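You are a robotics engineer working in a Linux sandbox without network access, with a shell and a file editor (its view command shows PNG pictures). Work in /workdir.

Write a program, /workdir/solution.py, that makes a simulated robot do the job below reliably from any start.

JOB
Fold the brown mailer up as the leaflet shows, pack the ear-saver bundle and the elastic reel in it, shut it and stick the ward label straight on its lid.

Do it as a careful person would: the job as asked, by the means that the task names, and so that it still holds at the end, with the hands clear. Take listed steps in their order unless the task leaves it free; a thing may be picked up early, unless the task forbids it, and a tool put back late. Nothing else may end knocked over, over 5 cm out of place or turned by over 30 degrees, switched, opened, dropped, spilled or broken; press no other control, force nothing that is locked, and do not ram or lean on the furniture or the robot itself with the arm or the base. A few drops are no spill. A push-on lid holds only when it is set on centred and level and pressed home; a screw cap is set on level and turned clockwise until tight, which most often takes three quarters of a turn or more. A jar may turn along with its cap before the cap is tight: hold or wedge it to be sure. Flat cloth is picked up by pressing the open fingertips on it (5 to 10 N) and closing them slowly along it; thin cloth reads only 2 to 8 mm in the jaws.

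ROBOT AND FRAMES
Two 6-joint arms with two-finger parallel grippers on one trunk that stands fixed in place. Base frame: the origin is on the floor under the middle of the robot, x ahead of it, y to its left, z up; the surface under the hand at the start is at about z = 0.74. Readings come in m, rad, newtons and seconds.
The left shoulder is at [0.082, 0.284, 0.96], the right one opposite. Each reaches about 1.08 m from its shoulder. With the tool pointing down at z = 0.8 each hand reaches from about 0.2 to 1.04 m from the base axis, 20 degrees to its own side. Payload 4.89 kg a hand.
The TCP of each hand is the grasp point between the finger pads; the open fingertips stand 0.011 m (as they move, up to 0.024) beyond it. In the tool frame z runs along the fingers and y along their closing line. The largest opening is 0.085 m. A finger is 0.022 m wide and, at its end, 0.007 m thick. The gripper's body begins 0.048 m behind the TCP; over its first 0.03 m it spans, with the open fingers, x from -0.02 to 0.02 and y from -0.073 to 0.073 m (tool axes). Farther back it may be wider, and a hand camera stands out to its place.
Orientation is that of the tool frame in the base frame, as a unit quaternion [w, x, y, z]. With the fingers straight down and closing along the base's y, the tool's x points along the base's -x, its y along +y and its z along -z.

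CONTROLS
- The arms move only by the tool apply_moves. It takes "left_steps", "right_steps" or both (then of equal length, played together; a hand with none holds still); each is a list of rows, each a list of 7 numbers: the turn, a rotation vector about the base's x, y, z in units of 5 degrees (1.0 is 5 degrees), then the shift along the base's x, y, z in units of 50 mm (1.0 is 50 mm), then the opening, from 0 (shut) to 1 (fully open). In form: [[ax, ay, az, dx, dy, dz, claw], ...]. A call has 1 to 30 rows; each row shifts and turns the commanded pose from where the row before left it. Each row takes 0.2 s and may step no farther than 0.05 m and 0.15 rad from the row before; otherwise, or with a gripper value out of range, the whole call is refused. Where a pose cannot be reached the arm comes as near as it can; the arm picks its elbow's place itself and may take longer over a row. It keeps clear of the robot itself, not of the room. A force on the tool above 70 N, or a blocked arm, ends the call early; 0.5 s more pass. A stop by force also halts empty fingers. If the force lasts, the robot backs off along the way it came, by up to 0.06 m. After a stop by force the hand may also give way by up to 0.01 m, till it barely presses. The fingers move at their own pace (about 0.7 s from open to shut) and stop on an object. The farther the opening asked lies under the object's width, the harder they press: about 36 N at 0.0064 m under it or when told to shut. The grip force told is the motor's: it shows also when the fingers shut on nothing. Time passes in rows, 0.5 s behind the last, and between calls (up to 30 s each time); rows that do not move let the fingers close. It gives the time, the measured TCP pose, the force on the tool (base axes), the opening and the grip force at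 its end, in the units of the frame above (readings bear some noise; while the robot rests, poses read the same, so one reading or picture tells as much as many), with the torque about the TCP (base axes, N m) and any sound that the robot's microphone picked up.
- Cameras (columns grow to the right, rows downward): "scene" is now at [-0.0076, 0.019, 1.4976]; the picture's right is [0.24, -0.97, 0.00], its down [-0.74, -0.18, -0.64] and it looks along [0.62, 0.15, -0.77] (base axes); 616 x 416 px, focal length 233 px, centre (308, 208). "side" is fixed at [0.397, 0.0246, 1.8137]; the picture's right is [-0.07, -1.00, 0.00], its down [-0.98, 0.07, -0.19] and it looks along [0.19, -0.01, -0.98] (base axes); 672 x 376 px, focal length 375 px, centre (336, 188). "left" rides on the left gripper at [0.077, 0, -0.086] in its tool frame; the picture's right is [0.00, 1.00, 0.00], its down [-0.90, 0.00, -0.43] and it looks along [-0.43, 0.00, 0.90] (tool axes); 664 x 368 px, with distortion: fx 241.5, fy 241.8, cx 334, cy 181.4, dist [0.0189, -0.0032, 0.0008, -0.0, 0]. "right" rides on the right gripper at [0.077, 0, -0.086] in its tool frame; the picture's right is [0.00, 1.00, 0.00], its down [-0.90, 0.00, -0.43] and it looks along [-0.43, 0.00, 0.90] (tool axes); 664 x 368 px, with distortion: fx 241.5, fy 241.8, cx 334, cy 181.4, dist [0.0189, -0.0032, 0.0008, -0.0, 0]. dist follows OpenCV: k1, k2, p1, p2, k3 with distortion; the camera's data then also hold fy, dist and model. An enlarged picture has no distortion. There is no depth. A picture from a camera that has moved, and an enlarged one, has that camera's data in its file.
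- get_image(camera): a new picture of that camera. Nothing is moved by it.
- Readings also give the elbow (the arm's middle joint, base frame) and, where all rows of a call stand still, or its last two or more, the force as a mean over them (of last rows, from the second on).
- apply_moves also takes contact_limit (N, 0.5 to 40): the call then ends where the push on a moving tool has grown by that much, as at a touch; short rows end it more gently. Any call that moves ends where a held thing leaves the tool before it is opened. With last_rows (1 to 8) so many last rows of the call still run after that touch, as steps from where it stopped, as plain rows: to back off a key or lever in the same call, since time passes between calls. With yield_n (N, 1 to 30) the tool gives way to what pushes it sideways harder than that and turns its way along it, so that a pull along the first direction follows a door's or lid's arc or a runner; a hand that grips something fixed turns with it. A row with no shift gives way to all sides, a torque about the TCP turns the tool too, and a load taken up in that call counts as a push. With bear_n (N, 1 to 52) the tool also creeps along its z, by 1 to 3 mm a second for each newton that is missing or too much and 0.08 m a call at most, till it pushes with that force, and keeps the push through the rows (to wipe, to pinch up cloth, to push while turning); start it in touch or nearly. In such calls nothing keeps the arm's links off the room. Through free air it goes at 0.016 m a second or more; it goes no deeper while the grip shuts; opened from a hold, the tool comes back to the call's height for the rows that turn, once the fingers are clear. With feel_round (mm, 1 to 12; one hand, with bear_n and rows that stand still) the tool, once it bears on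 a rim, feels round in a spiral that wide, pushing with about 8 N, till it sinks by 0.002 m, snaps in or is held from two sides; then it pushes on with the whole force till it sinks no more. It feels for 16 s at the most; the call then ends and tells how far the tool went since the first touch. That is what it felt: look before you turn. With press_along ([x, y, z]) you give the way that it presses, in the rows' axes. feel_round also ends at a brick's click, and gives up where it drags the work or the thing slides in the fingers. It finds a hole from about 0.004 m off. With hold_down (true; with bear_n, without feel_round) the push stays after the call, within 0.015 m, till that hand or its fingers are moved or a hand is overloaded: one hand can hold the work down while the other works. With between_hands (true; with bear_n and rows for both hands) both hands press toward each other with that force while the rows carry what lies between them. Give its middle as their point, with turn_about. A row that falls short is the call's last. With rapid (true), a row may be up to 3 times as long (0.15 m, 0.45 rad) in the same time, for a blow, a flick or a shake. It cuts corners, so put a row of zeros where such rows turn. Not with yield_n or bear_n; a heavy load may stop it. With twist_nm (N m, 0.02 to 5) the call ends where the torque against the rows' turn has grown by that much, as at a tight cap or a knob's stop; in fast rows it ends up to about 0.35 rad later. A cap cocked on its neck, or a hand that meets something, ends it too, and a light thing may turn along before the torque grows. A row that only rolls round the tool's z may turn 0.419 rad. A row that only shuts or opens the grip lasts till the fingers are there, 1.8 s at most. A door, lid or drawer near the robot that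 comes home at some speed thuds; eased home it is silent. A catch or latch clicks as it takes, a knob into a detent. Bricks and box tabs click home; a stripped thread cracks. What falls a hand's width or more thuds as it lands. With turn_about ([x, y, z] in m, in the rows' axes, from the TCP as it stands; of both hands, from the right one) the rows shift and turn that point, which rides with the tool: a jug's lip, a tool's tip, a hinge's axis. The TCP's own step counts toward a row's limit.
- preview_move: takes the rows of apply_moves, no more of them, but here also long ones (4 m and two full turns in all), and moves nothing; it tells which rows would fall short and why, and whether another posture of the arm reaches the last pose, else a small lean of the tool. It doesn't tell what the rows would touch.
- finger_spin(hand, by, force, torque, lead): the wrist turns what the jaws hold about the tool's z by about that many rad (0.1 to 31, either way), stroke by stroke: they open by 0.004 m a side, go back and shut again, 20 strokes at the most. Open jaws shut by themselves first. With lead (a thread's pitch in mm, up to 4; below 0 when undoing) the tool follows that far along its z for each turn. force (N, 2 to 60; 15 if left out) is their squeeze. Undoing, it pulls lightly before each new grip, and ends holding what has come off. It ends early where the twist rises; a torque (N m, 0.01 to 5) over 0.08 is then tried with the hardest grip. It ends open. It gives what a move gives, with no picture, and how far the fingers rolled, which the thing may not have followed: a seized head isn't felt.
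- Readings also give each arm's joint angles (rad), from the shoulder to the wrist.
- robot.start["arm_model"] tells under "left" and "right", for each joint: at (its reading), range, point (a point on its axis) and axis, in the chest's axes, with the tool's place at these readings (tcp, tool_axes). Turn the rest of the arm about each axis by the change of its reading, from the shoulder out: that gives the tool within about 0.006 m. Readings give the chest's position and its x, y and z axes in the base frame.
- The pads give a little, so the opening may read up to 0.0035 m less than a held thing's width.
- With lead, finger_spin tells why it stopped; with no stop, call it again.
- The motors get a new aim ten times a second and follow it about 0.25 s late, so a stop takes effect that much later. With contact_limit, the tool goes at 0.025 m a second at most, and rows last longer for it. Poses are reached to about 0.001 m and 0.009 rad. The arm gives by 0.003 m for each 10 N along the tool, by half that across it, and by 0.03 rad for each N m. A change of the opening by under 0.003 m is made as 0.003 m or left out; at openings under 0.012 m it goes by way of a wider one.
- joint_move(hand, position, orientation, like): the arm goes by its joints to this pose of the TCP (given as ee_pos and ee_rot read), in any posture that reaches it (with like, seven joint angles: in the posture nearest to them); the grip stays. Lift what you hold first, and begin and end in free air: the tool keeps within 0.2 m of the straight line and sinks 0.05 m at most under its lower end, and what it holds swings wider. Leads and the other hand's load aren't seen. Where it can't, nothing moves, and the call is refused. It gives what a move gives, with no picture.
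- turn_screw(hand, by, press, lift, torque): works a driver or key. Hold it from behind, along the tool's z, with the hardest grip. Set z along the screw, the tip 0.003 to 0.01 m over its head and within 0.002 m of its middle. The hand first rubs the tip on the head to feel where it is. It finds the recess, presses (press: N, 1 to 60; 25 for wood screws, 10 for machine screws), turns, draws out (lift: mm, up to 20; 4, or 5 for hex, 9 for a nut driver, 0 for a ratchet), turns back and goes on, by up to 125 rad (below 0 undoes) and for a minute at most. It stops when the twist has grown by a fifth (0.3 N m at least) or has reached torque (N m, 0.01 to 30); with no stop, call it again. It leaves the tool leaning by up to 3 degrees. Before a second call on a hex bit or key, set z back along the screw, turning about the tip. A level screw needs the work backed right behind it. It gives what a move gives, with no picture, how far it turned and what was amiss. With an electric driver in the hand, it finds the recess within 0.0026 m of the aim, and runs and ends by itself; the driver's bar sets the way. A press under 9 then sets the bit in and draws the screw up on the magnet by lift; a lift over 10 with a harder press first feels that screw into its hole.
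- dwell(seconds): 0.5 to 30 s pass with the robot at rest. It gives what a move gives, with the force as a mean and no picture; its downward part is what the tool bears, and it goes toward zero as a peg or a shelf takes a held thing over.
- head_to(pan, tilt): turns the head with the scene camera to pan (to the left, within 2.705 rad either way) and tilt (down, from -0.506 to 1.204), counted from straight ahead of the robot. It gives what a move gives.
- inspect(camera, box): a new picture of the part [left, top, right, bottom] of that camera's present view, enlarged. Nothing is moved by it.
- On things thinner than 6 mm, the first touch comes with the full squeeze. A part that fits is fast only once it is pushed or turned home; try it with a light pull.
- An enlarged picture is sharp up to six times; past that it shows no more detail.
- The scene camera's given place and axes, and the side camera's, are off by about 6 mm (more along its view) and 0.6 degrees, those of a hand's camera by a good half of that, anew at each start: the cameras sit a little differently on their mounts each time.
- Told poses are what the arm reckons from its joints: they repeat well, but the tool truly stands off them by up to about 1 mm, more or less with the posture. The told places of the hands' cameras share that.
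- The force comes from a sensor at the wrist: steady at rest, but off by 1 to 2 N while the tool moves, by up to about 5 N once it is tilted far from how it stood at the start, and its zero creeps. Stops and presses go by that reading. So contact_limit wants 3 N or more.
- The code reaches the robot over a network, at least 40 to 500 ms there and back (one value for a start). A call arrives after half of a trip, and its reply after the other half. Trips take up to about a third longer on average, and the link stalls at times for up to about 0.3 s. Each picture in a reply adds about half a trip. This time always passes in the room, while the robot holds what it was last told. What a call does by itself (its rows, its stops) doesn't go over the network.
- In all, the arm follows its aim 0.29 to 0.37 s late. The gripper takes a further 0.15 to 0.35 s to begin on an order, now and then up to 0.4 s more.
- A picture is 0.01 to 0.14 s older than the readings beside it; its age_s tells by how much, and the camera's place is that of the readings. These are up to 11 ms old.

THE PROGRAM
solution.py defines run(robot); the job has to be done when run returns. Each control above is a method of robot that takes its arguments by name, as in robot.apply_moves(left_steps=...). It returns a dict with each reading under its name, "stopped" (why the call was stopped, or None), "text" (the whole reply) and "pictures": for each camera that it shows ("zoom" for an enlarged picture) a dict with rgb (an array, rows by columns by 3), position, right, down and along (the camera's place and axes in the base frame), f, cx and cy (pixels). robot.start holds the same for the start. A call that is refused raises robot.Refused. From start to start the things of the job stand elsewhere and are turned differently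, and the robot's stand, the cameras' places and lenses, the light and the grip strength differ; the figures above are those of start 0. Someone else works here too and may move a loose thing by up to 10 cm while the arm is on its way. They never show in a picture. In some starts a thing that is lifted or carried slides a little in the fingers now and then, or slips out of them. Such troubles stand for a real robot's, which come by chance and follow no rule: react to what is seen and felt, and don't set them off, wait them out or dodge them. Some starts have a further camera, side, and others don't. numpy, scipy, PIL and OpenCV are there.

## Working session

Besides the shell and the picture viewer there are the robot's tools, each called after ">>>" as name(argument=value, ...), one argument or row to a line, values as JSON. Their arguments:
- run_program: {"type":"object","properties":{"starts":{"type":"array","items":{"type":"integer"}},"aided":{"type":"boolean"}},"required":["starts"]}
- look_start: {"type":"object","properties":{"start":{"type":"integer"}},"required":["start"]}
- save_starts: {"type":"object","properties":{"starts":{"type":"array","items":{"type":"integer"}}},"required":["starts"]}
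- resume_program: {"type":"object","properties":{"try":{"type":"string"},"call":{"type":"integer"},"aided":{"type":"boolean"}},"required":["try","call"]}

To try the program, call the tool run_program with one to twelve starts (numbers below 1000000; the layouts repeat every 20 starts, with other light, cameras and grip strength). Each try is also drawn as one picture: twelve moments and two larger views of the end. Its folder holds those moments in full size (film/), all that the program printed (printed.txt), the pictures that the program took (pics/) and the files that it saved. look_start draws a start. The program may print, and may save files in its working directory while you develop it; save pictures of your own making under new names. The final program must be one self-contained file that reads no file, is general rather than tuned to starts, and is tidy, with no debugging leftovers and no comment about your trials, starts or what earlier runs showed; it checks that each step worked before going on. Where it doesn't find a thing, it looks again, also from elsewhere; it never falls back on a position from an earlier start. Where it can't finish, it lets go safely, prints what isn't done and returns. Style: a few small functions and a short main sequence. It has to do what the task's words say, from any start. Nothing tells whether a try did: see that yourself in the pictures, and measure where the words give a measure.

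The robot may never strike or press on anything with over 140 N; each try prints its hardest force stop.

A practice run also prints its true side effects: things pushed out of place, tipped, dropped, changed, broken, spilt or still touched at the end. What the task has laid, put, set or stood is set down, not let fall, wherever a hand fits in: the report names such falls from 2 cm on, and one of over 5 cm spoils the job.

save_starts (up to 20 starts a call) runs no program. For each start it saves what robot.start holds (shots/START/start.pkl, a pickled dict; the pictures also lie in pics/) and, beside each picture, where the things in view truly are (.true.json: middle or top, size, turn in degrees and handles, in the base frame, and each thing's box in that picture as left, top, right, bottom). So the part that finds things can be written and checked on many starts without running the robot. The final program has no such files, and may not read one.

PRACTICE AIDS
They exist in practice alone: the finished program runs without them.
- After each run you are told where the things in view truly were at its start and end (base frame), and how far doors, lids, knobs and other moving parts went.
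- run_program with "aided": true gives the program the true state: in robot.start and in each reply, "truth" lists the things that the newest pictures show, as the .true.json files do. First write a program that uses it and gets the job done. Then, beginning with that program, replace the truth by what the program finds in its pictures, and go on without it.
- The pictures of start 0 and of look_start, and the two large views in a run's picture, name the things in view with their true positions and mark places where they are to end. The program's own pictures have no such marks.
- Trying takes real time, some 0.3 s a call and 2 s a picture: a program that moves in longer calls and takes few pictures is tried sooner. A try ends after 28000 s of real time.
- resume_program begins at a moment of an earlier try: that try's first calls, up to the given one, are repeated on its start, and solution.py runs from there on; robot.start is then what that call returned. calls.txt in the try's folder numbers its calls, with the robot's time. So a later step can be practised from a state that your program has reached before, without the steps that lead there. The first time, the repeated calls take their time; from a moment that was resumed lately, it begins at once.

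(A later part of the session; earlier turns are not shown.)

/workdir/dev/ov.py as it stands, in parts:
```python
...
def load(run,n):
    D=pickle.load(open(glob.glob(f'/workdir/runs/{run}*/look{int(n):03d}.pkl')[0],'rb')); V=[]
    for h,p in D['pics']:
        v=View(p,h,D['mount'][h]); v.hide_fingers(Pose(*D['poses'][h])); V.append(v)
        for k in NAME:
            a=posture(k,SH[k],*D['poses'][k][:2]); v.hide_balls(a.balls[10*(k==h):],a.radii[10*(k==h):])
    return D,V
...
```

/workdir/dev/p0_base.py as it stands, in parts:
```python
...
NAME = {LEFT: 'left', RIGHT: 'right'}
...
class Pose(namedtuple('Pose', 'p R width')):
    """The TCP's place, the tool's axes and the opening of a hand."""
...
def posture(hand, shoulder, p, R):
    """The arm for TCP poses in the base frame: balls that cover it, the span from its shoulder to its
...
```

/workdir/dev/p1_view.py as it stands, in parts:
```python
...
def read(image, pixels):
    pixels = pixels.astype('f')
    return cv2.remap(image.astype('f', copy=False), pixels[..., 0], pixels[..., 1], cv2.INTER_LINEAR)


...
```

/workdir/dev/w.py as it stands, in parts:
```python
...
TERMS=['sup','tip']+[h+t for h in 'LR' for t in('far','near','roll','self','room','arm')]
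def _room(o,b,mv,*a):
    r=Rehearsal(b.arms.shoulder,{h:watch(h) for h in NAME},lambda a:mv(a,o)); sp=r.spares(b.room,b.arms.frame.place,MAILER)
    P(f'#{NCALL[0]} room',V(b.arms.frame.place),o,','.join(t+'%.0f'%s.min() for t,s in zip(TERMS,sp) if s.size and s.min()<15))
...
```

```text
truly, parts that move: brown mailer left inner wall turns from 90 (shut) to 0 (open) degrees: 0 at the start, 0 to 98.5 on the way, 85.8 at the end; brown mailer left wall top turns from 90 (shut) to 0 (open) degrees: 0 at the start, -0.9 to 99.3 on the way, 93.5 at the end; brown mailer left back ear turns from 90 (shut) to 0 (open) degrees: 0 at the start, -63.6 to 156.4 on the way, 89.5 at the end; brown mailer left outer wall turns from 90 (shut) to 0 (open) degrees: -0 at the start, -0 to 90.4 on the way, 89.6 at the end; brown mailer left lid wing turns from 90 (shut) to 0 (open) degrees: 0 at the start, 0 to 0.1 on the way, 0.1 at the end; brown mailer right inner wall turns from 90 (shut) to 0 (open) degrees: 0 at the start, 0 to 99.7 on the way, 85.9 at the end; brown mailer right wall top turns from 90 (shut) to 0 (open) degrees: 0 at the start, 0 to 97.5 on the way, 93.4 at the end; brown mailer right outer wall turns from 90 (shut) to 0 (open) degrees: -0 at the start, -0 to 90.4 on the way, 89.6 at the end

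start 1012: the program ran to its end; ended at 597 s after 217 calls; force stops 0; side effects: none; picture: runs/074_start1012/film.png
truly, at the start (base frame, m): brown mailer middle [0.424, -0.432, 0.741], turned -103.0 degrees; ear-saver bundle middle [0.333, -0.112, 0.749], turned 51.0 degrees; brown mailer inside top [0.428, -0.433, 0.743], turned -103.0 degrees; elastic reel middle [0.635, -0.163, 0.749], turned -76.0 degrees; ward label middle [0.466, -0.745, 0.815], turned -76.0 degrees; brown mailer right wall top middle [0.386, -0.598, 0.741], turned to 0.0 degrees (shut 90.0, open 0.0); brown mailer right inner wall middle [0.378, -0.631, 0.741], turned to 0.0 degrees (shut 90.0, open 0.0); brown mailer right outer wall middle [0.393, -0.564, 0.741], turned to -0.0 degrees (shut 90.0, open 0.0); brown mailer right back ear middle [0.48, -0.573, 0.741], turned to 0.0 degrees (shut 90.0, open 0.0); label feeder middle [0.512, -0.734, 0.777], turned -76.0 degrees; brown mailer right front ear middle [0.311, -0.534, 0.741], turned to -0.0 degrees (shut 90.0, open 0.0); brown mailer right lid wing middle [0.568, -0.584, 0.741], turned to 0.0 degrees (shut 90.0, open 0.0); brown mailer back wall middle [0.51, -0.452, 0.741], turned to -0.0 degrees (shut 90.0, open 0.0); brown mailer front wall middle [0.338, -0.412, 0.741], turned to 0.0 degrees (shut 90.0, open 0.0); brown mailer lid middle [0.594, -0.472, 0.741], turned to -0.0 degrees (shut 90.0, open 0.0); brown mailer left inner wall middle [0.47, -0.233, 0.741], turned to 0.0 degrees (shut 90.0, open 0.0)
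truly, at the end (base frame, m): brown mailer middle [0.463, -0.326, 0.741], turned -107.0 degrees; ear-saver bundle middle [0.634, -0.052, 0.749], turned 150.0 degrees; brown mailer inside top [0.467, -0.328, 0.743], turned -107.0 degrees; elastic reel middle [0.366, -0.022, 0.749], turned 164.0 degrees; ward label middle [0.466, -0.745, 0.815], turned -76.0 degrees; brown mailer left lid wing middle [0.552, -0.233, 0.86], turned to 0.1 degrees (shut 90.0, open 0.0); brown mailer right lid wing middle [0.485, -0.454, 0.86], turned to 0.5 degrees (shut 90.0, open 0.0); brown mailer tuck flap middle [0.52, -0.344, 0.942], turned to -0.0 degrees (shut 90.0, open 0.0); brown mailer right wall top middle [0.434, -0.422, 0.804], turned to 93.1 degrees (shut 90.0, open 0.0); brown mailer left wall top middle [0.492, -0.23, 0.804], turned to 92.8 degrees (shut 90.0, open 0.0); brown mailer right outer wall middle [0.433, -0.425, 0.773], turned to 89.6 degrees (shut 90.0, open 0.0); brown mailer left outer wall middle [0.493, -0.227, 0.773], turned to 89.6 degrees (shut 90.0, open 0.0); brown mailer right inner wall middle [0.435, -0.419, 0.773], turned to 86.3 degrees (shut 90.0, open 0.0); brown mailer left inner wall middle [0.491, -0.234, 0.773], turned to 86.5 degrees (shut 90.0, open 0.0); brown mailer lid middle [0.519, -0.343, 0.859], turned to -0.1 degrees (shut 90.0, open 0.0); brown mailer right back ear middle [0.464, -0.431, 0.772], turned to 89.5 degrees (shut 90.0, open 0.0)
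truly, parts that move: brown mailer right wall top turns from 90 (shut) to 0 (open) degrees: 0 at the start, 0 to 98.5 on the way, 93.1 at the end; brown mailer right inner wall turns from 90 (shut) to 0 (open) degrees: 0 at the start, 0 to 110 on the way, 86.3 at the end; brown mailer right outer wall turns from 90 (shut) to 0 (open) degrees: -0 at the start, -0 to 90.4 on the way, 89.6 at the end; brown mailer right back ear turns from 90 (shut) to 0 (open) degrees: 0 at the start, -63.6 to 154.6 on the way, 89.5 at the end; brown mailer right front ear turns from 90 (shut) to 0 (open) degrees: -0 at the start, -0.2 to 159.7 on the way, 89.5 at the end; brown mailer right lid wing turns from 90 (shut) to 0 (open) degrees: 0 at the start, 0 to 0.7 on the way, 0.5 at the end; brown mailer back wall turns from 90 (shut) to 0 (open) degrees: -0 at the start, -0.1 to 157.8 on the way, 89.2 at the end; brown mailer front wall turns from 90 (shut) to 0 (open) degrees: 0 at the start, 0 to 132.1 on the way, 89.6 at the end

start 1013: the program ran to its end; ended at 828 s after 280 calls; force stops 0; side effects: none; picture: runs/074_start1013/film.png
truly, at the start (base frame, m): brown mailer middle [0.359, -0.42, 0.741], turned -101.0 degrees; ear-saver bundle middle [0.278, -0.131, 0.749], turned 75.0 degrees; brown mailer inside top [0.363, -0.421, 0.743], turned -101.0 degrees; elastic reel middle [0.436, -0.109, 0.749], turned -175.0 degrees; ward label middle [0.363, -0.816, 0.815], turned -101.0 degrees; brown mailer back wall middle [0.445, -0.436, 0.741], turned to -0.0 degrees (shut 90.0, open 0.0); brown mailer lid middle [0.53, -0.452, 0.741], turned to -0.0 degrees (shut 90.0, open 0.0); brown mailer right back ear middle [0.421, -0.559, 0.741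], turned to 0.0 degrees (shut 90.0, open 0.0); brown mailer right lid wing middle [0.509, -0.566, 0.741], turned to 0.0 degrees (shut 90.0, open 0.0); small stock carton middle [0.83, -0.11, 0.785], turned -90.0 degrees; brown mailer right outer wall middle [0.334, -0.553, 0.741], turned to -0.0 degrees (shut 90.0, open 0.0); brown mailer tuck flap middle [0.612, -0.468, 0.741], turned to -0.0 degrees (shut 90.0, open 0.0); brown mailer left back ear middle [0.467, -0.313, 0.741], turned to 0.0 degrees (shut 90.0, open 0.0); brown mailer left lid wing middle [0.552, -0.339, 0.741], turned to 0.0 degrees (shut 90.0, open 0.0); brown mailer right wall top middle [0.327, -0.587, 0.741], turned to 0.0 degrees (shut 90.0, open 0.0); brown mailer left inner wall middle [0.397, -0.219, 0.741], turned to 0.0 degrees (shut 90.0, open 0.0)
truly, at the end (base frame, m): brown mailer middle [0.469, -0.129, 0.741], turned -92.0 degrees; ear-saver bundle middle [0.598, -0.433, 0.749], turned 30.0 degrees; brown mailer inside top [0.473, -0.129, 0.743], turned -92.0 degrees; elastic reel middle [0.469, -0.51, 0.749], turned 123.0 degrees; ward label middle [0.363, -0.816, 0.815], turned -101.0 degrees; brown mailer left lid wing middle [0.532, -0.016, 0.86], turned to 0.5 degrees (shut 90.0, open 0.0); brown mailer right lid wing middle [0.524, -0.246, 0.86], turned to 0.1 degrees (shut 90.0, open 0.0); brown mailer left wall top middle [0.473, -0.029, 0.804], turned to 93.0 degrees (shut 90.0, open 0.0); brown mailer right wall top middle [0.466, -0.229, 0.804], turned to 91.7 degrees (shut 90.0, open 0.0); brown mailer tuck flap middle [0.529, -0.131, 0.942], turned to -0.0 degrees (shut 90.0, open 0.0); brown mailer left outer wall middle [0.473, -0.026, 0.773], turned to 89.6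 degrees (shut 90.0, open 0.0); brown mailer right outer wall middle [0.466, -0.233, 0.773], turned to 89.6 degrees (shut 90.0, open 0.0); brown mailer left inner wall middle [0.473, -0.033, 0.773], turned to 86.3 degrees (shut 90.0, open 0.0); brown mailer right inner wall middle [0.466, -0.225, 0.773], turned to 87.7 degrees (shut 90.0, open 0.0); brown mailer lid middle [0.528, -0.131, 0.859], turned to 0.1 degrees (shut 90.0, open 0.0); brown mailer right back ear middle [0.498, -0.23, 0.772], turned to 89.5 degrees (shut 90.0, open 0.0)
truly, parts that move: brown mailer back wall turns from 90 (shut) to 0 (open) degrees: -0 at the start, -0.1 to 157.8 on the way, 89 at the end; brown mailer lid turns from 90 (shut) to 0 (open) degrees: -0 at the start, -0.5 to 1.5 on the way, 0.1 at the end; brown mailer right back ear turns from 90 (shut) to 0 (open) degrees: 0 at the start, -64.3 to 154.6 on the way, 89.5 at the end; brown mailer right lid wing turns from 90 (shut) to 0 (open) degrees: 0 at the start, 0 to 0.5 on the way, 0.1 at the end; brown mailer right outer wall turns from 90 (shut) to 0 (open) degrees: -0 at the start, -0 to 90.4 on the way, 89.6 at the end; brown mailer tuck flap turns from 90 (shut) to 0 (open) degrees: -0 at the start, -0 to -0 on the way, -0 at the end; brown mailer left back ear turns from 90 (shut) to 0 (open) degrees: 0 at the start, -63.3 to 153.3 on the way, 89.5 at the end; brown mailer left lid wing turns from 90 (shut) to 0 (open) degrees: 0 at the start, 0 to 0.6 on the way, 0.5 at the end

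start 1023: the program ran to its end; ended at 537 s after 202 calls; force stops 0; side effects: none; picture: runs/074_start1023/film.png
truly, at the start (base frame, m): brown mailer middle [0.332, -0.404, 0.741], turned -76.0 degrees; ear-saver bundle middle [0.3, -0.061, 0.749], turned -128.0 degrees; brown mailer inside top [0.336, -0.403, 0.743], turned -76.0 degrees; elastic reel middle [0.514, -0.084, 0.749], turned -74.0 degrees; ward label middle [0.501, -0.752, 0.815], turned -54.0 degrees; brown mailer right back ear middle [0.447, -0.504, 0.741], turned to 0.0 degrees (shut 90.0, open 0.0); brown mailer right wall top middle [0.374, -0.569, 0.741], turned to 0.0 degrees (shut 90.0, open 0.0); brown mailer right outer wall middle [0.365, -0.535, 0.741], turned to -0.0 degrees (shut 90.0, open 0.0); brown mailer right inner wall middle [0.383, -0.602, 0.741], turned to 0.0 degrees (shut 90.0, open 0.0); brown mailer right lid wing middle [0.53, -0.472, 0.741], turned to 0.0 degrees (shut 90.0, open 0.0); brown mailer right front ear middle [0.279, -0.547, 0.741], turned to -0.0 degrees (shut 90.0, open 0.0); brown mailer back wall middle [0.417, -0.382, 0.741], turned to -0.0 degrees (shut 90.0, open 0.0); label feeder middle [0.54, -0.724, 0.777], turned -54.0 degrees; brown mailer lid middle [0.501, -0.361, 0.741], turned to -0.0 degrees (shut 90.0, open 0.0); brown mailer front wall middle [0.247, -0.426, 0.741], turned to 0.0 degrees (shut 90.0, open 0.0); brown mailer left lid wing middle [0.473, -0.249, 0.741], turned to 0.0 degrees (shut 90.0, open 0.0)
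truly, at the end (base frame, m): brown mailer middle [0.386, -0.239, 0.741], turned -88.0 degrees; ear-saver bundle middle [0.621, -0.019, 0.749], turned 0.0 degrees; brown mailer inside top [0.39, -0.239, 0.743], turned -88.0 degrees; elastic reel middle [0.652, -0.086, 0.749], turned -158.0 degrees; ward label middle [0.501, -0.752, 0.815], turned -54.0 degrees; brown mailer left lid wing middle [0.44, -0.122, 0.86], turned to 0.1 degrees (shut 90.0, open 0.0); brown mailer right lid wing middle [0.448, -0.353, 0.86], turned to 0.6 degrees (shut 90.0, open 0.0); brown mailer left wall top middle [0.383, -0.139, 0.804], turned to 93.1 degrees (shut 90.0, open 0.0); brown mailer tuck flap middle [0.446, -0.237, 0.942], turned to -0.0 degrees (shut 90.0, open 0.0); brown mailer right wall top middle [0.389, -0.34, 0.804], turned to 93.4 degrees (shut 90.0, open 0.0); brown mailer left outer wall middle [0.383, -0.136, 0.773], turned to 89.6 degrees (shut 90.0, open 0.0); brown mailer right outer wall middle [0.389, -0.343, 0.773], turned to 89.6 degrees (shut 90.0, open 0.0); brown mailer left inner wall middle [0.383, -0.143, 0.773], turned to 86.2 degrees (shut 90.0, open 0.0); brown mailer right inner wall middle [0.389, -0.336, 0.773], turned to 85.9 degrees (shut 90.0, open 0.0); brown mailer lid middle [0.444, -0.238, 0.859], turned to -0.0 degrees (shut 90.0, open 0.0); brown mailer right back ear middle [0.421, -0.338, 0.772], turned to 89.5 degrees (shut 90.0, open 0.0)
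truly, parts that move: brown mailer right back ear turns from 90 (shut) to 0 (open) degrees: 0 at the start, -63.3 to 155.5 on the way, 89.5 at the end; brown mailer right wall top turns from 90 (shut) to 0 (open) degrees: 0 at the start, -0.2 to 97.1 on the way, 93.4 at the end; brown mailer right outer wall turns from 90 (shut) to 0 (open) degrees: -0 at the start, -0 to 90.4 on the way, 89.6 at the end; brown mailer right inner wall turns from 90 (shut) to 0 (open) degrees: 0 at the start, -0.1 to 99.8 on the way, 85.9 at the end; brown mailer right lid wing turns from 90 (shut) to 0 (open) degrees: 0 at the start, 0 to 0.7 on the way, 0.6 at the end; brown mailer right front ear turns from 90 (shut) to 0 (open) degrees: -0 at the start, -0.3 to 158.1 on the way, 89.5 at the end; brown mailer back wall turns from 90 (shut) to 0 (open) degrees: -0 at the start, -0 to 157.6 on the way, 89.1 at the end; brown mailer lid turns from 90 (shut) to 0 (open) degrees: -0 at the start, -0.4 to 1.4 on the way, -0 at the end

start 1031: the program ran to its end; ended at 593 s after 214 calls; force stops 0; side effects: none; picture: runs/074_start1031/film.png
truly, at the start (base frame, m): brown mailer middle [0.409, -0.354, 0.741], turned -150.0 degrees; ear-saver bundle middle [0.382, -0.084, 0.749], turned -46.0 degrees; brown mailer inside top [0.411, -0.357, 0.743], turned -150.0 degrees; elastic reel middle [0.52, -0.039, 0.749], turned -13.0 degrees; ward label middle [0.295, -0.737, 0.815], turned -57.0 degrees; brown mailer lid middle [0.496, -0.505, 0.741], turned to -0.0 degrees (shut 90.0, open 0.0); brown mailer back wall middle [0.453, -0.43, 0.741], turned to -0.0 degrees (shut 90.0, open 0.0); brown mailer right lid wing middle [0.396, -0.563, 0.741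], turned to 0.0 degrees (shut 90.0, open 0.0); brown mailer right back ear middle [0.344, -0.491, 0.741], turned to 0.0 degrees (shut 90.0, open 0.0); brown mailer tuck flap middle [0.537, -0.577, 0.741], turned to -0.0 degrees (shut 90.0, open 0.0); brown mailer left lid wing middle [0.596, -0.448, 0.741], turned to 0.0 degrees (shut 90.0, open 0.0); brown mailer left back ear middle [0.561, -0.367, 0.741], turned to 0.0 degrees (shut 90.0, open 0.0); brown mailer left inner wall middle [0.586, -0.253, 0.741], turned to 0.0 degrees (shut 90.0, open 0.0); small stock carton middle [0.83, -0.06, 0.785], turned -90.0 degrees; brown mailer left front ear middle [0.475, -0.217, 0.741], turned to -0.0 degrees (shut 90.0, open 0.0); brown mailer right outer wall middle [0.292, -0.421, 0.741], turned to -0.0 degrees (shut 90.0, open 0.0)
truly, at the end (base frame, m): brown mailer middle [0.421, -0.204, 0.741], turned -80.0 degrees; ear-saver bundle middle [0.563, -0.663, 0.749], turned 30.0 degrees; brown mailer inside top [0.425, -0.203, 0.743], turned -80.0 degrees; elastic reel middle [0.418, -0.641, 0.749], turned 168.0 degrees; ward label middle [0.295, -0.737, 0.815], turned -57.0 degrees; brown mailer left lid wing middle [0.459, -0.08, 0.86], turned to 0.5 degrees (shut 90.0, open 0.0); brown mailer right lid wing middle [0.497, -0.308, 0.86], turned to 0.6 degrees (shut 90.0, open 0.0); brown mailer tuck flap middle [0.479, -0.194, 0.942], turned to -0.0 degrees (shut 90.0, open 0.0); brown mailer left wall top middle [0.405, -0.105, 0.804], turned to 93.1 degrees (shut 90.0, open 0.0); brown mailer right wall top middle [0.438, -0.302, 0.804], turned to 93.4 degrees (shut 90.0, open 0.0); brown mailer left outer wall middle [0.404, -0.101, 0.773], turned to 89.6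 degrees (shut 90.0, open 0.0); brown mailer right outer wall middle [0.439, -0.306, 0.773], turned to 89.6 degrees (shut 90.0, open 0.0); brown mailer left inner wall middle [0.406, -0.108, 0.773], turned to 86.3 degrees (shut 90.0, open 0.0); brown mailer right inner wall middle [0.437, -0.299, 0.773], turned to 86.0 degrees (shut 90.0, open 0.0); brown mailer lid middle [0.478, -0.194, 0.859], turned to -0.1 degrees (shut 90.0, open 0.0); brown mailer front wall middle [0.366, -0.213, 0.773], turned to 90.0 degrees (shut 90.0, open 0.0)
truly, parts that move: brown mailer lid turns from 90 (shut) to 0 (open) degrees: -0 at the start, -0.3 to 1.4 on the way, -0.1 at the end; brown mailer back wall turns from 90 (shut) to 0 (open) degrees: -0 at the start, -0.1 to 157.4 on the way, 89.4 at the end; brown mailer right lid wing turns from 90 (shut) to 0 (open) degrees: 0 at the start, 0 to 0.7 on the way, 0.6 at the end; brown mailer right back ear turns from 90 (shut) to 0 (open) degrees: 0 at the start, -62.5 to 153.9 on the way, 89.5 at the end; brown mailer tuck flap turns from 90 (shut) to 0 (open) degrees: -0 at the start, -0.1 to 0.3 on the way, -0 at the end; brown mailer left lid wing turns from 90 (shut) to 0 (open) degrees: 0 at the start, 0 to 0.6 on the way, 0.5 at the end; brown mailer left back ear turns from 90 (shut) to 0 (open) degrees: 0 at the start, -63.1 to 157.6 on the way, 89.5 at the end; brown mailer left inner wall turns from 90 (shut) to 0 (open) degrees: 0 at the start, -0.2 to 100.3 on the way, 86.3 at the end

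start 1033: the program ran to its end; ended at 736 s after 246 calls; force stops 0; side effects: none; picture: runs/074_start1033/film.png
truly, at the start (base frame, m): brown mailer middle [0.359, -0.42, 0.741], turned -101.0 degrees; ear-saver bundle middle [0.278, -0.131, 0.749], turned 75.0 degrees; brown mailer inside top [0.363, -0.421, 0.743], turned -101.0 degrees; elastic reel middle [0.436, -0.109, 0.749], turned -175.0 degrees; ward label middle [0.363, -0.816, 0.815], turned -101.0 degrees; brown mailer right back ear middle [0.421, -0.559, 0.741], turned to 0.0 degrees (shut 90.0, open 0.0); brown mailer right lid wing middle [0.509, -0.566, 0.741], turned to 0.0 degrees (shut 90.0, open 0.0); brown mailer back wall middle [0.445, -0.436, 0.741], turned to -0.0 degrees (shut 90.0, open 0.0); brown mailer lid middle [0.53, -0.452, 0.741], turned to -0.0 degrees (shut 90.0, open 0.0); brown mailer right outer wall middle [0.334, -0.553, 0.741], turned to -0.0 degrees (shut 90.0, open 0.0); brown mailer right wall top middle [0.327, -0.587, 0.741], turned to 0.0 degrees (shut 90.0, open 0.0); brown mailer tuck flap middle [0.612, -0.468, 0.741], turned to -0.0 degrees (shut 90.0, open 0.0); brown mailer right inner wall middle [0.321, -0.62, 0.741], turned to 0.0 degrees (shut 90.0, open 0.0); brown mailer left lid wing middle [0.552, -0.339, 0.741], turned to 0.0 degrees (shut 90.0, open 0.0); brown mailer right front ear middle [0.25, -0.527, 0.741], turned to -0.0 degrees (shut 90.0, open 0.0); brown mailer left back ear middle [0.467, -0.313, 0.741], turned to 0.0 degrees (shut 90.0, open 0.0)
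truly, at the end (base frame, m): brown mailer middle [0.422, -0.219, 0.741], turned -77.0 degrees; ear-saver bundle middle [0.496, -0.653, 0.749], turned -180.0 degrees; brown mailer inside top [0.426, -0.218, 0.743], turned -77.0 degrees; elastic reel middle [0.637, -0.631, 0.749], turned -175.0 degrees; ward label middle [0.363, -0.816, 0.815], turned -101.0 degrees; brown mailer left lid wing middle [0.453, -0.094, 0.86], turned to 0.2 degrees (shut 90.0, open 0.0); brown mailer right lid wing middle [0.504, -0.318, 0.86], turned to 0.6 degrees (shut 90.0, open 0.0); brown mailer tuck flap middle [0.48, -0.206, 0.942], turned to -0.0 degrees (shut 90.0, open 0.0); brown mailer left wall top middle [0.4, -0.121, 0.804], turned to 93.8 degrees (shut 90.0, open 0.0); brown mailer right wall top middle [0.444, -0.316, 0.804], turned to 93.3 degrees (shut 90.0, open 0.0); brown mailer left outer wall middle [0.399, -0.118, 0.773], turned to 89.6 degrees (shut 90.0, open 0.0); brown mailer right outer wall middle [0.445, -0.32, 0.773], turned to 89.6 degrees (shut 90.0, open 0.0); brown mailer left inner wall middle [0.401, -0.125, 0.773], turned to 85.6 degrees (shut 90.0, open 0.0); brown mailer right inner wall middle [0.444, -0.313, 0.773], turned to 86.1 degrees (shut 90.0, open 0.0); brown mailer lid middle [0.479, -0.206, 0.859], turned to -0.1 degrees (shut 90.0, open 0.0); brown mailer right back ear middle [0.475, -0.309, 0.772], turned to 89.5 degrees (shut 90.0, open 0.0)
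truly, parts that move: brown mailer right back ear turns from 90 (shut) to 0 (open) degrees: 0 at the start, -63.5 to 157.2 on the way, 89.5 at the end; brown mailer right lid wing turns from 90 (shut) to 0 (open) degrees: 0 at the start, 0 to 0.7 on the way, 0.6 at the end; brown mailer back wall turns from 90 (shut) to 0 (open) degrees: -0 at the start, -0.1 to 157.7 on the way, 89.4 at the end; brown mailer lid turns from 90 (shut) to 0 (open) degrees: -0 at the start, -0.3 to 1.7 on the way, -0.1 at the end; brown mailer right outer wall turns from 90 (shut) to 0 (open) degrees: -0 at the start, -0 to 90.4 on the way, 89.6 at the end; brown mailer right wall top turns from 90 (shut) to 0 (open) degrees: 0 at the start, 0 to 97.5 on the way, 93.3 at the end; brown mailer tuck flap turns from 90 (shut) to 0 (open) degrees: -0 at the start, -0 to -0 on the way, -0 at the end; brown mailer right inner wall turns from 90 (shut) to 0 (open) degrees: 0 at the start, 0 to 107.4 on the way, 86.1 at the end

start 1032: the program ran to its end; ended at 504 s after 192 calls; force stops 0; side effects: none; picture: runs/074_start1032/film.png
truly, at the start (base frame, m): brown mailer middle [0.424, -0.432, 0.741], turned -103.0 degrees; ear-saver bundle middle [0.333, -0.112, 0.749], turned 51.0 degrees; brown mailer inside top [0.428, -0.433, 0.743], turned -103.0 degrees; elastic reel middle [0.635, -0.163, 0.749], turned -76.0 degrees; ward label middle [0.466, -0.745, 0.815], turned -76.0 degrees; label feeder middle [0.512, -0.734, 0.777], turned -76.0 degrees; brown mailer right inner wall middle [0.378, -0.631, 0.741], turned to 0.0 degrees (shut 90.0, open 0.0); brown mailer right wall top middle [0.386, -0.598, 0.741], turned to 0.0 degrees (shut 90.0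, open 0.0); brown mailer right outer wall middle [0.393, -0.564, 0.741], turned to -0.0 degrees (shut 90.0, open 0.0); brown mailer right back ear middle [0.48, -0.573, 0.741], turned to 0.0 degrees (shut 90.0, open 0.0); brown mailer right lid wing middle [0.568, -0.584, 0.741], turned to 0.0 degrees (shut 90.0, open 0.0); brown mailer right front ear middle [0.311, -0.534, 0.741], turned to -0.0 degrees (shut 90.0, open 0.0); brown mailer back wall middle [0.51, -0.452, 0.741], turned to -0.0 degrees (shut 90.0, open 0.0); brown mailer lid middle [0.594, -0.472, 0.741], turned to -0.0 degrees (shut 90.0, open 0.0); brown mailer front wall middle [0.338, -0.412, 0.741], turned to 0.0 degrees (shut 90.0, open 0.0); brown mailer left inner wall middle [0.47, -0.233, 0.741], turned to 0.0 degrees (shut 90.0, open 0.0)
truly, at the end (base frame, m): brown mailer middle [0.491, -0.261, 0.741], turned -70.0 degrees; ear-saver bundle middle [0.333, -0.112, 0.749], turned 51.0 degrees; brown mailer inside top [0.495, -0.26, 0.743], turned -70.0 degrees; elastic reel middle [0.635, -0.163, 0.749], turned -76.0 degrees; ward label middle [0.466, -0.745, 0.815], turned -76.0 degrees; brown mailer right lid wing middle [0.584, -0.35, 0.86], turned to 0.5 degrees (shut 90.0, open 0.0); brown mailer left lid wing middle [0.507, -0.133, 0.86], turned to 0.1 degrees (shut 90.0, open 0.0); brown mailer tuck flap middle [0.546, -0.241, 0.942], turned to 0.1 degrees (shut 90.0, open 0.0); brown mailer right wall top middle [0.525, -0.355, 0.804], turned to 93.9 degrees (shut 90.0, open 0.0); brown mailer left wall top middle [0.457, -0.167, 0.804], turned to 93.1 degrees (shut 90.0, open 0.0); brown mailer right outer wall middle [0.526, -0.359, 0.773], turned to 89.6 degrees (shut 90.0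, open 0.0); brown mailer left outer wall middle [0.456, -0.164, 0.773], turned to 89.6 degrees (shut 90.0, open 0.0); brown mailer right inner wall middle [0.524, -0.352, 0.773], turned to 85.5 degrees (shut 90.0, open 0.0); brown mailer left inner wall middle [0.459, -0.17, 0.773], turned to 86.3 degrees (shut 90.0, open 0.0); brown mailer lid middle [0.546, -0.242, 0.859], turned to 0.2 degrees (shut 90.0, open 0.0); brown mailer right back ear middle [0.555, -0.345, 0.772], turned to 89.5 degrees (shut 90.0, open 0.0)
truly, parts that move: brown mailer right inner wall turns from 90 (shut) to 0 (open) degrees: 0 at the start, 0 to 98.4 on the way, 85.5 at the end; brown mailer right wall top turns from 90 (shut) to 0 (open) degrees: 0 at the start, 0 to 98.4 on the way, 93.9 at the end; brown mailer right outer wall turns from 90 (shut) to 0 (open) degrees: -0 at the start, -0 to 90.4 on the way, 89.6 at the end; brown mailer right back ear turns from 90 (shut) to 0 (open) degrees: 0 at the start, -63.7 to 155.5 on the way, 89.5 at the end; brown mailer right lid wing turns from 90 (shut) to 0 (open) degrees: 0 at the start, 0 to 0.7 on the way, 0.5 at the end; brown mailer right front ear turns from 90 (shut) to 0 (open) degrees: -0 at the start, -0.2 to 162 on the way, 89.5 at the end; brown mailer back wall turns from 90 (shut) to 0 (open) degrees: -0 at the start, -0.1 to 157.6 on the way, 89.4 at the end; brown mailer lid turns from 90 (shut) to 0 (open) degrees: -0 at the start, -0.5 to 1.6 on the way, 0.2 at the end

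start 1043: the program ran to its end; ended at 595 s after 234 calls; force stops 0; side effects: none; picture: runs/074_start1043/film.png
truly, at the start (base frame, m): brown mailer middle [0.332, -0.404, 0.741], turned -76.0 degrees; ear-saver bundle middle [0.3, -0.061, 0.749], turned -128.0 degrees; brown mailer inside top [0.336, -0.403, 0.743], turned -76.0 degrees; elastic reel middle [0.514, -0.084, 0.749], turned -74.0 degrees; ward label middle [0.501, -0.753, 0.815], turned -54.0 degrees; label feeder middle [0.54, -0.724, 0.777], turned -54.0 degrees; brown mailer right lid wing middle [0.53, -0.472, 0.741], turned to 0.0 degrees (shut 90.0, open 0.0); brown mailer right back ear middle [0.447, -0.504, 0.741], turned to 0.0 degrees (shut 90.0, open 0.0); brown mailer right inner wall middle [0.383, -0.602, 0.741], turned to 0.0 degrees (shut 90.0, open 0.0); brown mailer right wall top middle [0.374, -0.569, 0.741], turned to 0.0 degrees (shut 90.0, open 0.0); brown mailer right outer wall middle [0.365, -0.535, 0.741], turned to -0.0 degrees (shut 90.0, open 0.0); leaflet middle [0.782, -0.427, 0.873], turned -92.0 degrees; brown mailer lid middle [0.501, -0.361, 0.741], turned to -0.0 degrees (shut 90.0, open 0.0); brown mailer back wall middle [0.417, -0.382, 0.741], turned to -0.0 degrees (shut 90.0, open 0.0); brown mailer tuck flap middle [0.581, -0.34, 0.741], turned to -0.0 degrees (shut 90.0, open 0.0); small stock carton middle [0.83, -0.06, 0.785], turned -90.0 degrees
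truly, at the end (base frame, m): brown mailer middle [0.409, -0.271, 0.741], turned -78.0 degrees; ear-saver bundle middle [0.619, -0.022, 0.749], turned 0.0 degrees; brown mailer inside top [0.413, -0.27, 0.743], turned -78.0 degrees; elastic reel middle [0.592, -0.546, 0.749], turned -131.0 degrees; ward label middle [0.501, -0.753, 0.815], turned -54.0 degrees; brown mailer right lid wing middle [0.49, -0.371, 0.86], turned to 0.5 degrees (shut 90.0, open 0.0); brown mailer left lid wing middle [0.441, -0.146, 0.86], turned to 0.1 degrees (shut 90.0, open 0.0); brown mailer tuck flap middle [0.466, -0.258, 0.942], turned to 0.3 degrees (shut 90.0, open 0.0); brown mailer right wall top middle [0.43, -0.369, 0.804], turned to 93.2 degrees (shut 90.0, open 0.0); brown mailer left wall top middle [0.388, -0.173, 0.804], turned to 93.4 degrees (shut 90.0, open 0.0); brown mailer right outer wall middle [0.431, -0.372, 0.773], turned to 89.6 degrees (shut 90.0, open 0.0); brown mailer left outer wall middle [0.387, -0.17, 0.773], turned to 89.6 degrees (shut 90.0, open 0.0); brown mailer right inner wall middle [0.429, -0.365, 0.773], turned to 86.2 degrees (shut 90.0, open 0.0); brown mailer left inner wall middle [0.389, -0.177, 0.773], turned to 85.9 degrees (shut 90.0, open 0.0); brown mailer lid middle [0.466, -0.259, 0.859], turned to 0.1 degrees (shut 90.0, open 0.0); brown mailer right back ear middle [0.461, -0.362, 0.772], turned to 89.5 degrees (shut 90.0, open 0.0)
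truly, parts that move: brown mailer right lid wing turns from 90 (shut) to 0 (open) degrees: 0 at the start, 0 to 0.7 on the way, 0.5 at the end; brown mailer right back ear turns from 90 (shut) to 0 (open) degrees: 0 at the start, -63 to 155.1 on the way, 89.5 at the end; brown mailer right inner wall turns from 90 (shut) to 0 (open) degrees: 0 at the start, -0.4 to 97 on the way, 86.2 at the end; brown mailer right wall top turns from 90 (shut) to 0 (open) degrees: 0 at the start, -0.4 to 98.1 on the way, 93.2 at the end; brown mailer right outer wall turns from 90 (shut) to 0 (open) degrees: -0 at the start, -0 to 90.4 on the way, 89.6 at the end; brown mailer lid turns from 90 (shut) to 0 (open) degrees: -0 at the start, -0 to 1.7 on the way, 0.1 at the end; brown mailer back wall turns from 90 (shut) to 0 (open) degrees: -0 at the start, -0 to 157.4 on the way, 89.3 at the end; brown mailer tuck flap turns from 90 (shut) to 0 (open) degrees: -0 at the start, -0 to 1 on the way, 0.3 at the end

start 1051: the program ran to its end; ended at 643 s after 278 calls; force stops 1, the hardest at 70 N; side effects: none; picture: runs/074_start1051/film.png
truly, at the start (base frame, m): brown mailer middle [0.409, -0.354, 0.741], turned -150.0 degrees; ear-saver bundle middle [0.382, -0.084, 0.749], turned -46.0 degrees; brown mailer inside top [0.411, -0.357, 0.743], turned -150.0 degrees; elastic reel middle [0.52, -0.038, 0.749], turned -13.0 degrees; ward label middle [0.295, -0.737, 0.815], turned -57.0 degrees; brown mailer right lid wing middle [0.396, -0.563, 0.741], turned to 0.0 degrees (shut 90.0, open 0.0); label feeder middle [0.335, -0.711, 0.777], turned -57.0 degrees; brown mailer lid middle [0.496, -0.505, 0.741], turned to -0.0 degrees (shut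 90.0, open 0.0); brown mailer tuck flap middle [0.537, -0.577, 0.741], turned to -0.0 degrees (shut 90.0, open 0.0); brown mailer right back ear middle [0.344, -0.491, 0.741], turned to 0.0 degrees (shut 90.0, open 0.0); brown mailer left front ear middle [0.475, -0.217, 0.741], turned to -0.0 degrees (shut 90.0, open 0.0); brown mailer back wall middle [0.453, -0.43, 0.741], turned to -0.0 degrees (shut 90.0, open 0.0); brown mailer right outer wall middle [0.292, -0.421, 0.741], turned to -0.0 degrees (shut 90.0, open 0.0); brown mailer right wall top middle [0.262, -0.438, 0.741], turned to -0.0 degrees (shut 90.0, open 0.0); brown mailer left wall top middle [0.557, -0.27, 0.741], turned to 0.0 degrees (shut 90.0, open 0.0); brown mailer left inner wall middle [0.586, -0.252, 0.741], turned to 0.0 degrees (shut 90.0, open 0.0)
truly, at the end (base frame, m): brown mailer middle [0.429, -0.205, 0.742], turned -86.0 degrees; ear-saver bundle middle [0.64, -0.001, 0.749], turned 0.0 degrees; brown mailer inside top [0.433, -0.205, 0.743], turned -86.0 degrees; elastic reel middle [0.659, -0.058, 0.749], turned -73.0 degrees; ward label middle [0.295, -0.737, 0.815], turned -57.0 degrees; brown mailer right lid wing middle [0.495, -0.316, 0.86], turned to 0.6 degrees (shut 90.0, open 0.0); brown mailer left lid wing middle [0.478, -0.086, 0.86], turned to 0.1 degrees (shut 90.0, open 0.0); brown mailer tuck flap middle [0.487, -0.201, 0.942], turned to 0.3 degrees (shut 90.0, open 0.0); brown mailer right wall top middle [0.436, -0.305, 0.804], turned to 95.0 degrees (shut 90.0, open 0.0); brown mailer left wall top middle [0.421, -0.105, 0.804], turned to 93.0 degrees (shut 90.0, open 0.0); brown mailer right outer wall middle [0.436, -0.308, 0.773], turned to 89.6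 degrees (shut 90.0, open 0.0); brown mailer left outer wall middle [0.421, -0.102, 0.773], turned to 89.6 degrees (shut 90.0, open 0.0); brown mailer right inner wall middle [0.436, -0.302, 0.773], turned to 85.4 degrees (shut 90.0, open 0.0); brown mailer left inner wall middle [0.421, -0.109, 0.773], turned to 86.3 degrees (shut 90.0, open 0.0); brown mailer lid middle [0.486, -0.201, 0.859], turned to 0.2 degrees (shut 90.0, open 0.0); brown mailer right back ear middle [0.468, -0.303, 0.772], turned to 89.5 degrees (shut 90.0, open 0.0)
truly, parts that move: brown mailer right lid wing turns from 90 (shut) to 0 (open) degrees: 0 at the start, 0 to 0.9 on the way, 0.6 at the end; brown mailer lid turns from 90 (shut) to 0 (open) degrees: -0 at the start, -0.2 to 1.5 on the way, 0.2 at the end; brown mailer tuck flap turns from 90 (shut) to 0 (open) degrees: -0 at the start, -0 to 0.4 on the way, 0.3 at the end; brown mailer right back ear turns from 90 (shut) to 0 (open) degrees: 0 at the start, -63.6 to 155.5 on the way, 89.5 at the end; brown mailer left front ear turns from 90 (shut) to 0 (open) degrees: -0 at the start, -0 to 158.6 on the way, 89.5 at the end; brown mailer back wall turns from 90 (shut) to 0 (open) degrees: -0 at the start, -0.1 to 157.7 on the way, 89.1 at the end; brown mailer right outer wall turns from 90 (shut) to 0 (open) degrees: -0 at the start, -0.1 to 90.4 on the way, 89.6 at the end; brown mailer right wall top turns from 90 (shut) to 0 (open) degrees: -0 at the start, -0 to 98.5 on the way, 95 at the end
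```

```bash
cd /workdir; dev/lq 74 | cut -c1-330
```

```text
074_start1003 |0:7 
  #21 carried bundle [559 1 0] 
  #35 carried reel [653 -41 150] d d d  [367 -191 269] -1 Lroom12,Rnear6 |1:112  [394 -312 267] 1 c2 c2 |2:197 
  #197 FAIL TypeError("_room() got an unexpected keyword argument 'margin'") @ pack 1932 
  #198 end liw=86 riw=86 err[-0.3 0.6 -0.3] 
  #200 NOTE let go: _room() got an unexpected keyword argument 'margin'
074_start1006 |0:7 d d d  [455 -269 259] -1 sup11 |1:84  [400 -282 271] 1 Lroom11 c2 c2 |2:167 
  #167 FAIL TypeError("_room() got an unexpected keyword argument 'margin'") @ pack 1932 
  #168 end liw=86 riw=86 err[-0.3 -0.0 -0.2] 
  #170 NOTE let go: _room() got an unexpected keyword argument 'margin'
074_start1011 |0:7 
  #22 carried bundle [581 -642 210] 
  #37 carried reel [419 -638 30] d d 
  #62 STOP in row 7 (right hand): the force on the tool passed its limit at 70 d 
  #73 STOP in row 7 (right hand): the force on the tool passed its limit at 70 d 
  #83 STOP in row 8 (right hand): the force on the tool passed its limit at 70 d d d d d  [409 -75 268] 1 
  #142 STOP in row 8 (right hand): the force on the tool passed its limit at 70 
  #144 NOTE let go: an arm did not get there: stopped in row 8 (right hand): the force on the tool passed its limit at 70 N (the readings are from after the stop); the commanded pose is now the measured one 
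  #173 STOP in row 7 (right hand): the force on the tool passed its limit at 70 
  #175 NOTE let go: an arm did not get there: stopped in row 7 (right hand): the force on the tool passed its limit at 70 N (the readings are from after the stop); the commanded pose is now the measured one |1:214  [471 -92 270] -1 c2 c2 |2:302 
  #302 FAIL TypeError("_room() got an unexpected keyword argument 'margin'") @ pack 1932 
  #303 end riw=85 err[-0.7 -0.3 0.3] 
  #305 NOTE let go: _room() got an unexpected keyword argument 'margin'
074_start1012 |0:7 d d 
  #41 carried bundle [631 -50 150] 
  #55 carried reel [372 -22 0] d d  [431 -254 263] -1 Larm12 |1:122  [461 -328 252] 1 Lroom5,Rnear8 c2 c2 |2:214 
  #214 FAIL TypeError("_room() got an unexpected keyword argument 'margin'") @ pack 1932 
  #215 end err[0.1 -0.6 0.1] 
  #217 NOTE let go: _room() got an unexpected keyword argument 'margin'
074_start1013 |0:7 
  #9 find bundle [-272 -128 -184]err[-5.2 1.4 0.4] 
  #21 find bundle [-392 107 -259]err[0.9 5.5 0.4] 
  #21 carried bundle [533 -48 0] 
  #23 find reel [-324 22 -260]err[-6.7 -0.3 -0.0] 
  #25 find reel [-323 21 -257]err[-5.6 -1.1 0.0] 
  #35 find reel [-380 229 -261]err[-0.5 -6.2 0.0] 
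  #35 carried reel [651 -87 180] d d d d 
  #78 find bundle [-193 143 -269]err[-4.3 -5.0 -0.3] 
  #90 find bundle [191 222 -239]err[-2.5 -5.5 0.0] 
  #90 carried bundle [593 -431 210] 
  #92 find reel [-156 272 -267]err[-1.3 -6.1 -0.0] 
  #94 find reel [-156 272 -269]err[-1.7 -6.6 -0.0] 
  #104 find reel [268 105 -267]err[-5.0 4.1 0.0] 
  #104 carried reel [471 -505 60] d 
  #114 meas [387 -178 279] q0.59 err[-1.8 -5.0 0.0] 
  #117 meas [387 -178 279] q0.62 err[-1.9 -5.2 0.0] d 
  #124 meas [415 -140 268] q0.58 err[-1.2 -5.3 -0.2] 
  #127 meas [415 -140 268] q0.57 err[-0.6 -5.2 -0.3] d 
  #134 meas [424 -142 263] q0.53 err[-1.2 -5.1 0.1] 
  #137 meas [424 -143 263] q0.58 err[-0.6 -4.8 0.0] d 
  #144 meas [419 -129 263] q0.61 err[0.1 -5.3 0.0]  [419 -129 263] 1 Rnear-11,Rself13 |1:191  [467 -132 268] 1 Rnear14 c2 c2 |2:277 
  #277 FAIL TypeError("_room() got an unexpected keyword argument 'margin'") @ pack 1932 
  #278 end err[0.1 -0.1 0.2] 
  #280 NOTE let go: _room() got an unexpected keyword argument 'margin'
074_start1023 |0:7 
  #25 carried bundle [618 -19 180] 
  #39 find reel [-229 391 -284]err[-5.2 0.2 -0.0] 
  #39 carried reel [651 -82 120] d d d  [380 -188 259] -1 Rnear0 |1:116  [387 -242 271] 1 Rnear8 c2 c2 |2:199 
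  #199 FAIL TypeError("_room() got an unexpected keyword argument 'margin'") @ pack 1932 
  #200 end riw=86 err[-0.2 0.9 -0.0] 
  #202 NOTE let go: _room() got an unexpected keyword argument 'margin'
074_start1031 |0:7 
  #22 carried bundle [562 -663 210] 
  #26 find reel [-292 -164 -218]err[5.2 -2.5 0.0] 
  #40 carried reel [420 -639 30] d d d  [398 -186 252] -1 Rnear8 |1:117  [420 -200 271] 1 c2 c2 |2:200 
  #211 FAIL TypeError("_room() got an unexpected keyword argument 'margin'") @ pack 1932 
  #212 end riw=86 err[-0.2 0.4 -0.5] 
  #214 NOTE let go: _room() got an unexpected keyword argument 'margin'
074_start1032 |0:7 d d 
  #30 meas [420 -310 255] q0.80 err[1.2 -4.8 0.3] d d  [440 -289 255] -1 Lfar12,Lroom11 |1:94  [507 -220 267] -1 tip14 c2 c2 |2:179 
  #189 FAIL TypeError("_room() got an unexpected keyword argument 'margin'") @ pack 1932 
  #190 end riw=86 err[-0.0 -1.2 -0.3] 
  #192 NOTE let go: _room() got an unexpected keyword argument 'margin'
074_start1033 |0:7 
  #22 carried bundle [496 -653 0] 
  #38 carried reel [634 -632 210] d d d d d d  [381 -210 264] -1 sup3,Rnear1 |1:145  [403 -215 275] 1 c2 c2 |2:233 
  #243 FAIL TypeError("_room() got an unexpected keyword argument 'margin'") @ pack 1932 
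  #244 end liw=86 err[0.6 0.5 -0.3] 
  #246 NOTE let go: _room() got an unexpected keyword argument 'margin'
074_start1043 |0:7 
  #21 carried bundle [617 -22 180] 
  #36 carried reel [591 -545 150] d d d  [379 -199 265] -1 Rnear4 |1:135  [407 -266 275] 1 Lroom11 c2 c2 |2:221 
  #231 FAIL TypeError("_room() got an unexpected keyword argument 'margin'") @ pack 1932 
  #232 end liw=86 err[-0.5 0.3 0.0] 
  #234 NOTE let go: _room() got an unexpected keyword argument 'margin'
074_start1051 |0:7 
  #21 carried bundle [639 -2 180] 
  #35 carried reel [658 -57 120] d 
  #50 STOP in row 5 (right hand): the force on the tool passed its limit at 70 d d  [389 -182 263] -1 |1:134  [420 -189 273] -1 Lroom8 
  #194 roll_side bw=86 lbe=73 lfe=73 low=3 lwt=9 err[-12.1 -0.9 -1.5] 
  #196 NOTE let go: no click c2 c2 |2:275 
  #275 FAIL TypeError("_room() got an unexpected keyword argument 'margin'") @ pack 1932 
  #276 end riw=85 rwt=95 err[0.2 -0.4 0.4] 
  #278 NOTE let go: _room() got an unexpected keyword argument 'margin'
```

```bash
cd /workdir; sed -i 's/def _room(o,b,mv,\*a):/def _room(o,b,mv,*a,**k):/' dev/w.py; cat > dev/tr.py <<'E'
"""tr.py run_start call call ... : trace of calls"""
import pickle,sys,glob,numpy as np
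exec(open('/workdir/dev/p0_base.py').read())
np.set_printoptions(precision=1,suppress=True,linewidth=220)
SH={h:np.array([60,-420*h,960.]) for h in NAME}
def trace(run):
    f=open(glob.glob(f'/workdir/runs/{run}*/trace.pkl')[0],'rb'); T={}
    while True:
        try: t=pickle.load(f); T[t[0]]=t
        except EOFError: return T
if __name__=='__main__':
    T=trace(sys.argv[1]); hs=sys.argv[2]
    for a in sys.argv[3:]:
        lo,_,hi=a.partition('-')
        for n in range(int(lo),int(hi or lo)+1):
            if n not in T: continue
            _,st,kw,r=T[n]; o=f"#{n} {r['time']:.0f}s {' '.join(st.split()[-5:-1])} rows{max([len(v) for v in kw.values() if isinstance(v,list)] or [0])} {(r['stopped'] or '')[8:32]}"
            for h in NAME:
                if NAME[h][0] not in hs: continue
                w,x,y,z=r[NAME[h]+'_ee_rot']; p=Pose(np.array(r[NAME[h]+'_ee_pos'])*1e3,Rotation.from_quat([x,y,z,w]).as_matrix(),min(85,max(0,r[NAME[h]+'_width']*1e3)))
                o+=f" | {p.tip-(0,0,740)} w{p.width:.0f} span{posture(h,SH[h],p.p,p.R).span:.0f} F{r[NAME[h]+'_force']}"
            print(o)
E
python dev/tr.py 074_start1011 r 52-54 61-63 72-74 82-84 139-142 170-173; python dev/tr.py 074_start1051 r 48-51; python dev/tr.py 074_start1011 lr 142 173
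```

```text
#52 165s make_room drag_to drag move_both rows7  | [ 374.3 -464.4    0.4] w0 span192 F[-0.4, -0.3, 0.3]
#53 171s make_room drag_to drag move_both rows21 in row 15 (right hand):  | [ 426.4 -386.2    0.4] w0 span251 F[-1.2, 0.3, 0.6]
#54 172s make_room drag_to drag move_both rows1  | [ 423.7 -389.6    0.5] w0 span247 F[-0.5, 0.2, 0.1]
#61 196s drag_to drag fly_both move_both rows7  | [ 400.1 -402.2   11.3] w0 span222 F[-0.1, -0.2, 0.3]
#62 198s make_room drag_to drag move_both rows7 in row 7 (right hand): t | [ 409.  -391.6    0.4] w0 span228 F[-0.2, 0.1, 0.0]
#63 207s make_room drag_to drag move_both rows21  | [ 488.7 -271.2    0.2] w0 span337 F[-1.5, -1.9, 3.8]
#72 229s make_room drag_to drag move_both rows7  | [ 489.7 -276.8    0.2] w0 span336 F[-0.1, -0.6, 0.5]
#73 231s make_room drag_to drag move_both rows14 in row 7 (right hand): t | [ 509.5 -257.7    0.5] w0 span362 F[-0.6, -0.2, 1.4]
#74 232s make_room drag_to drag move_both rows1  | [ 509.2 -261.4    0.3] w0 span360 F[-0.3, 0.1, 0.1]
#82 254s make_room drag_to drag move_both rows7  | [ 507.3 -263.2    0.3] w0 span358 F[-1.3, -2.4, 3.6]
#83 257s make_room drag_to drag move_both rows14 in row 8 (right hand): t | [ 530.  -238.5    0.4] w0 span388 F[-2.9, -1.9, 4.7]
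#84 258s make_room drag_to drag move_both rows1  | [ 530.7 -243.1    0.5] w0 span387 F[-0.2, 0.1, 0.3]
#139 399s fold_front press move move_both rows4  | [ 340.8 -272.3  220.1] w85 span314 F[-0.2, -0.1, 0.0]
#140 400s fold_front press move move_both rows2  | [ 340.7 -272.3  220.1] w85 span314 F[-0.3, 0.2, 0.1]
#141 403s wedge_up fly fly_both move_both rows9  | [277.4 -71.9   7.1] w0 span293 F[0.1, -0.1, 0.5]
#142 405s fold_front wedge_up move move_both rows8 in row 8 (right hand): t | [283.6 -71.6   0.4] w0 span295 F[-1.0, -1.0, 3.2]
#170 475s fold_front press move move_both rows4  | [ 352.7 -272.7  219.5] w85 span322 F[-0.3, 0.0, 0.0]
#171 477s fold_front press move move_both rows2  | [ 352.7 -272.7  219.8] w85 span322 F[-0.4, 0.0, 0.1]
#172 479s wedge_up fly fly_both move_both rows9  | [288.4 -76.7   6.7] w0 span295 F[-0.5, -0.2, 0.6]
#173 482s fold_front wedge_up move move_both rows8 in row 7 (right hand): t | [291.8 -76.4   0.4] w0 span295 F[-0.7, -0.4, 2.4]
#49 140s drag_to drag fly_both move_both rows7  | [ 361.1 -471.6   12.6] w0 span185 F[0.0, -0.6, 0.1]
#50 142s make_room drag_to drag move_both rows7 in row 5 (right hand): t | [ 361.9 -471.6   -0.2] w0 span181 F[0.5, -0.7, 0.4]
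#51 150s make_room drag_to drag move_both rows21  | [ 431.2 -375.2    0.1] w0 span254 F[-0.1, -0.9, -0.2]
#142 405s fold_front wedge_up move move_both rows8 in row 8 (right hand): t | [511.9 -24.8   4.1] w0 span469 F[0.0, 0.3, 4.8] | [283.6 -71.6   0.4] w0 span295 F[-1.0, -1.0, 3.2]
#173 482s fold_front wedge_up move move_both rows8 in row 7 (right hand): t | [520.7 -22.4   3.8] w0 span472 F[0.1, -0.3, 5.3] | [291.8 -76.4   0.4] w0 span295 F[-0.7, -0.4, 2.4]
```

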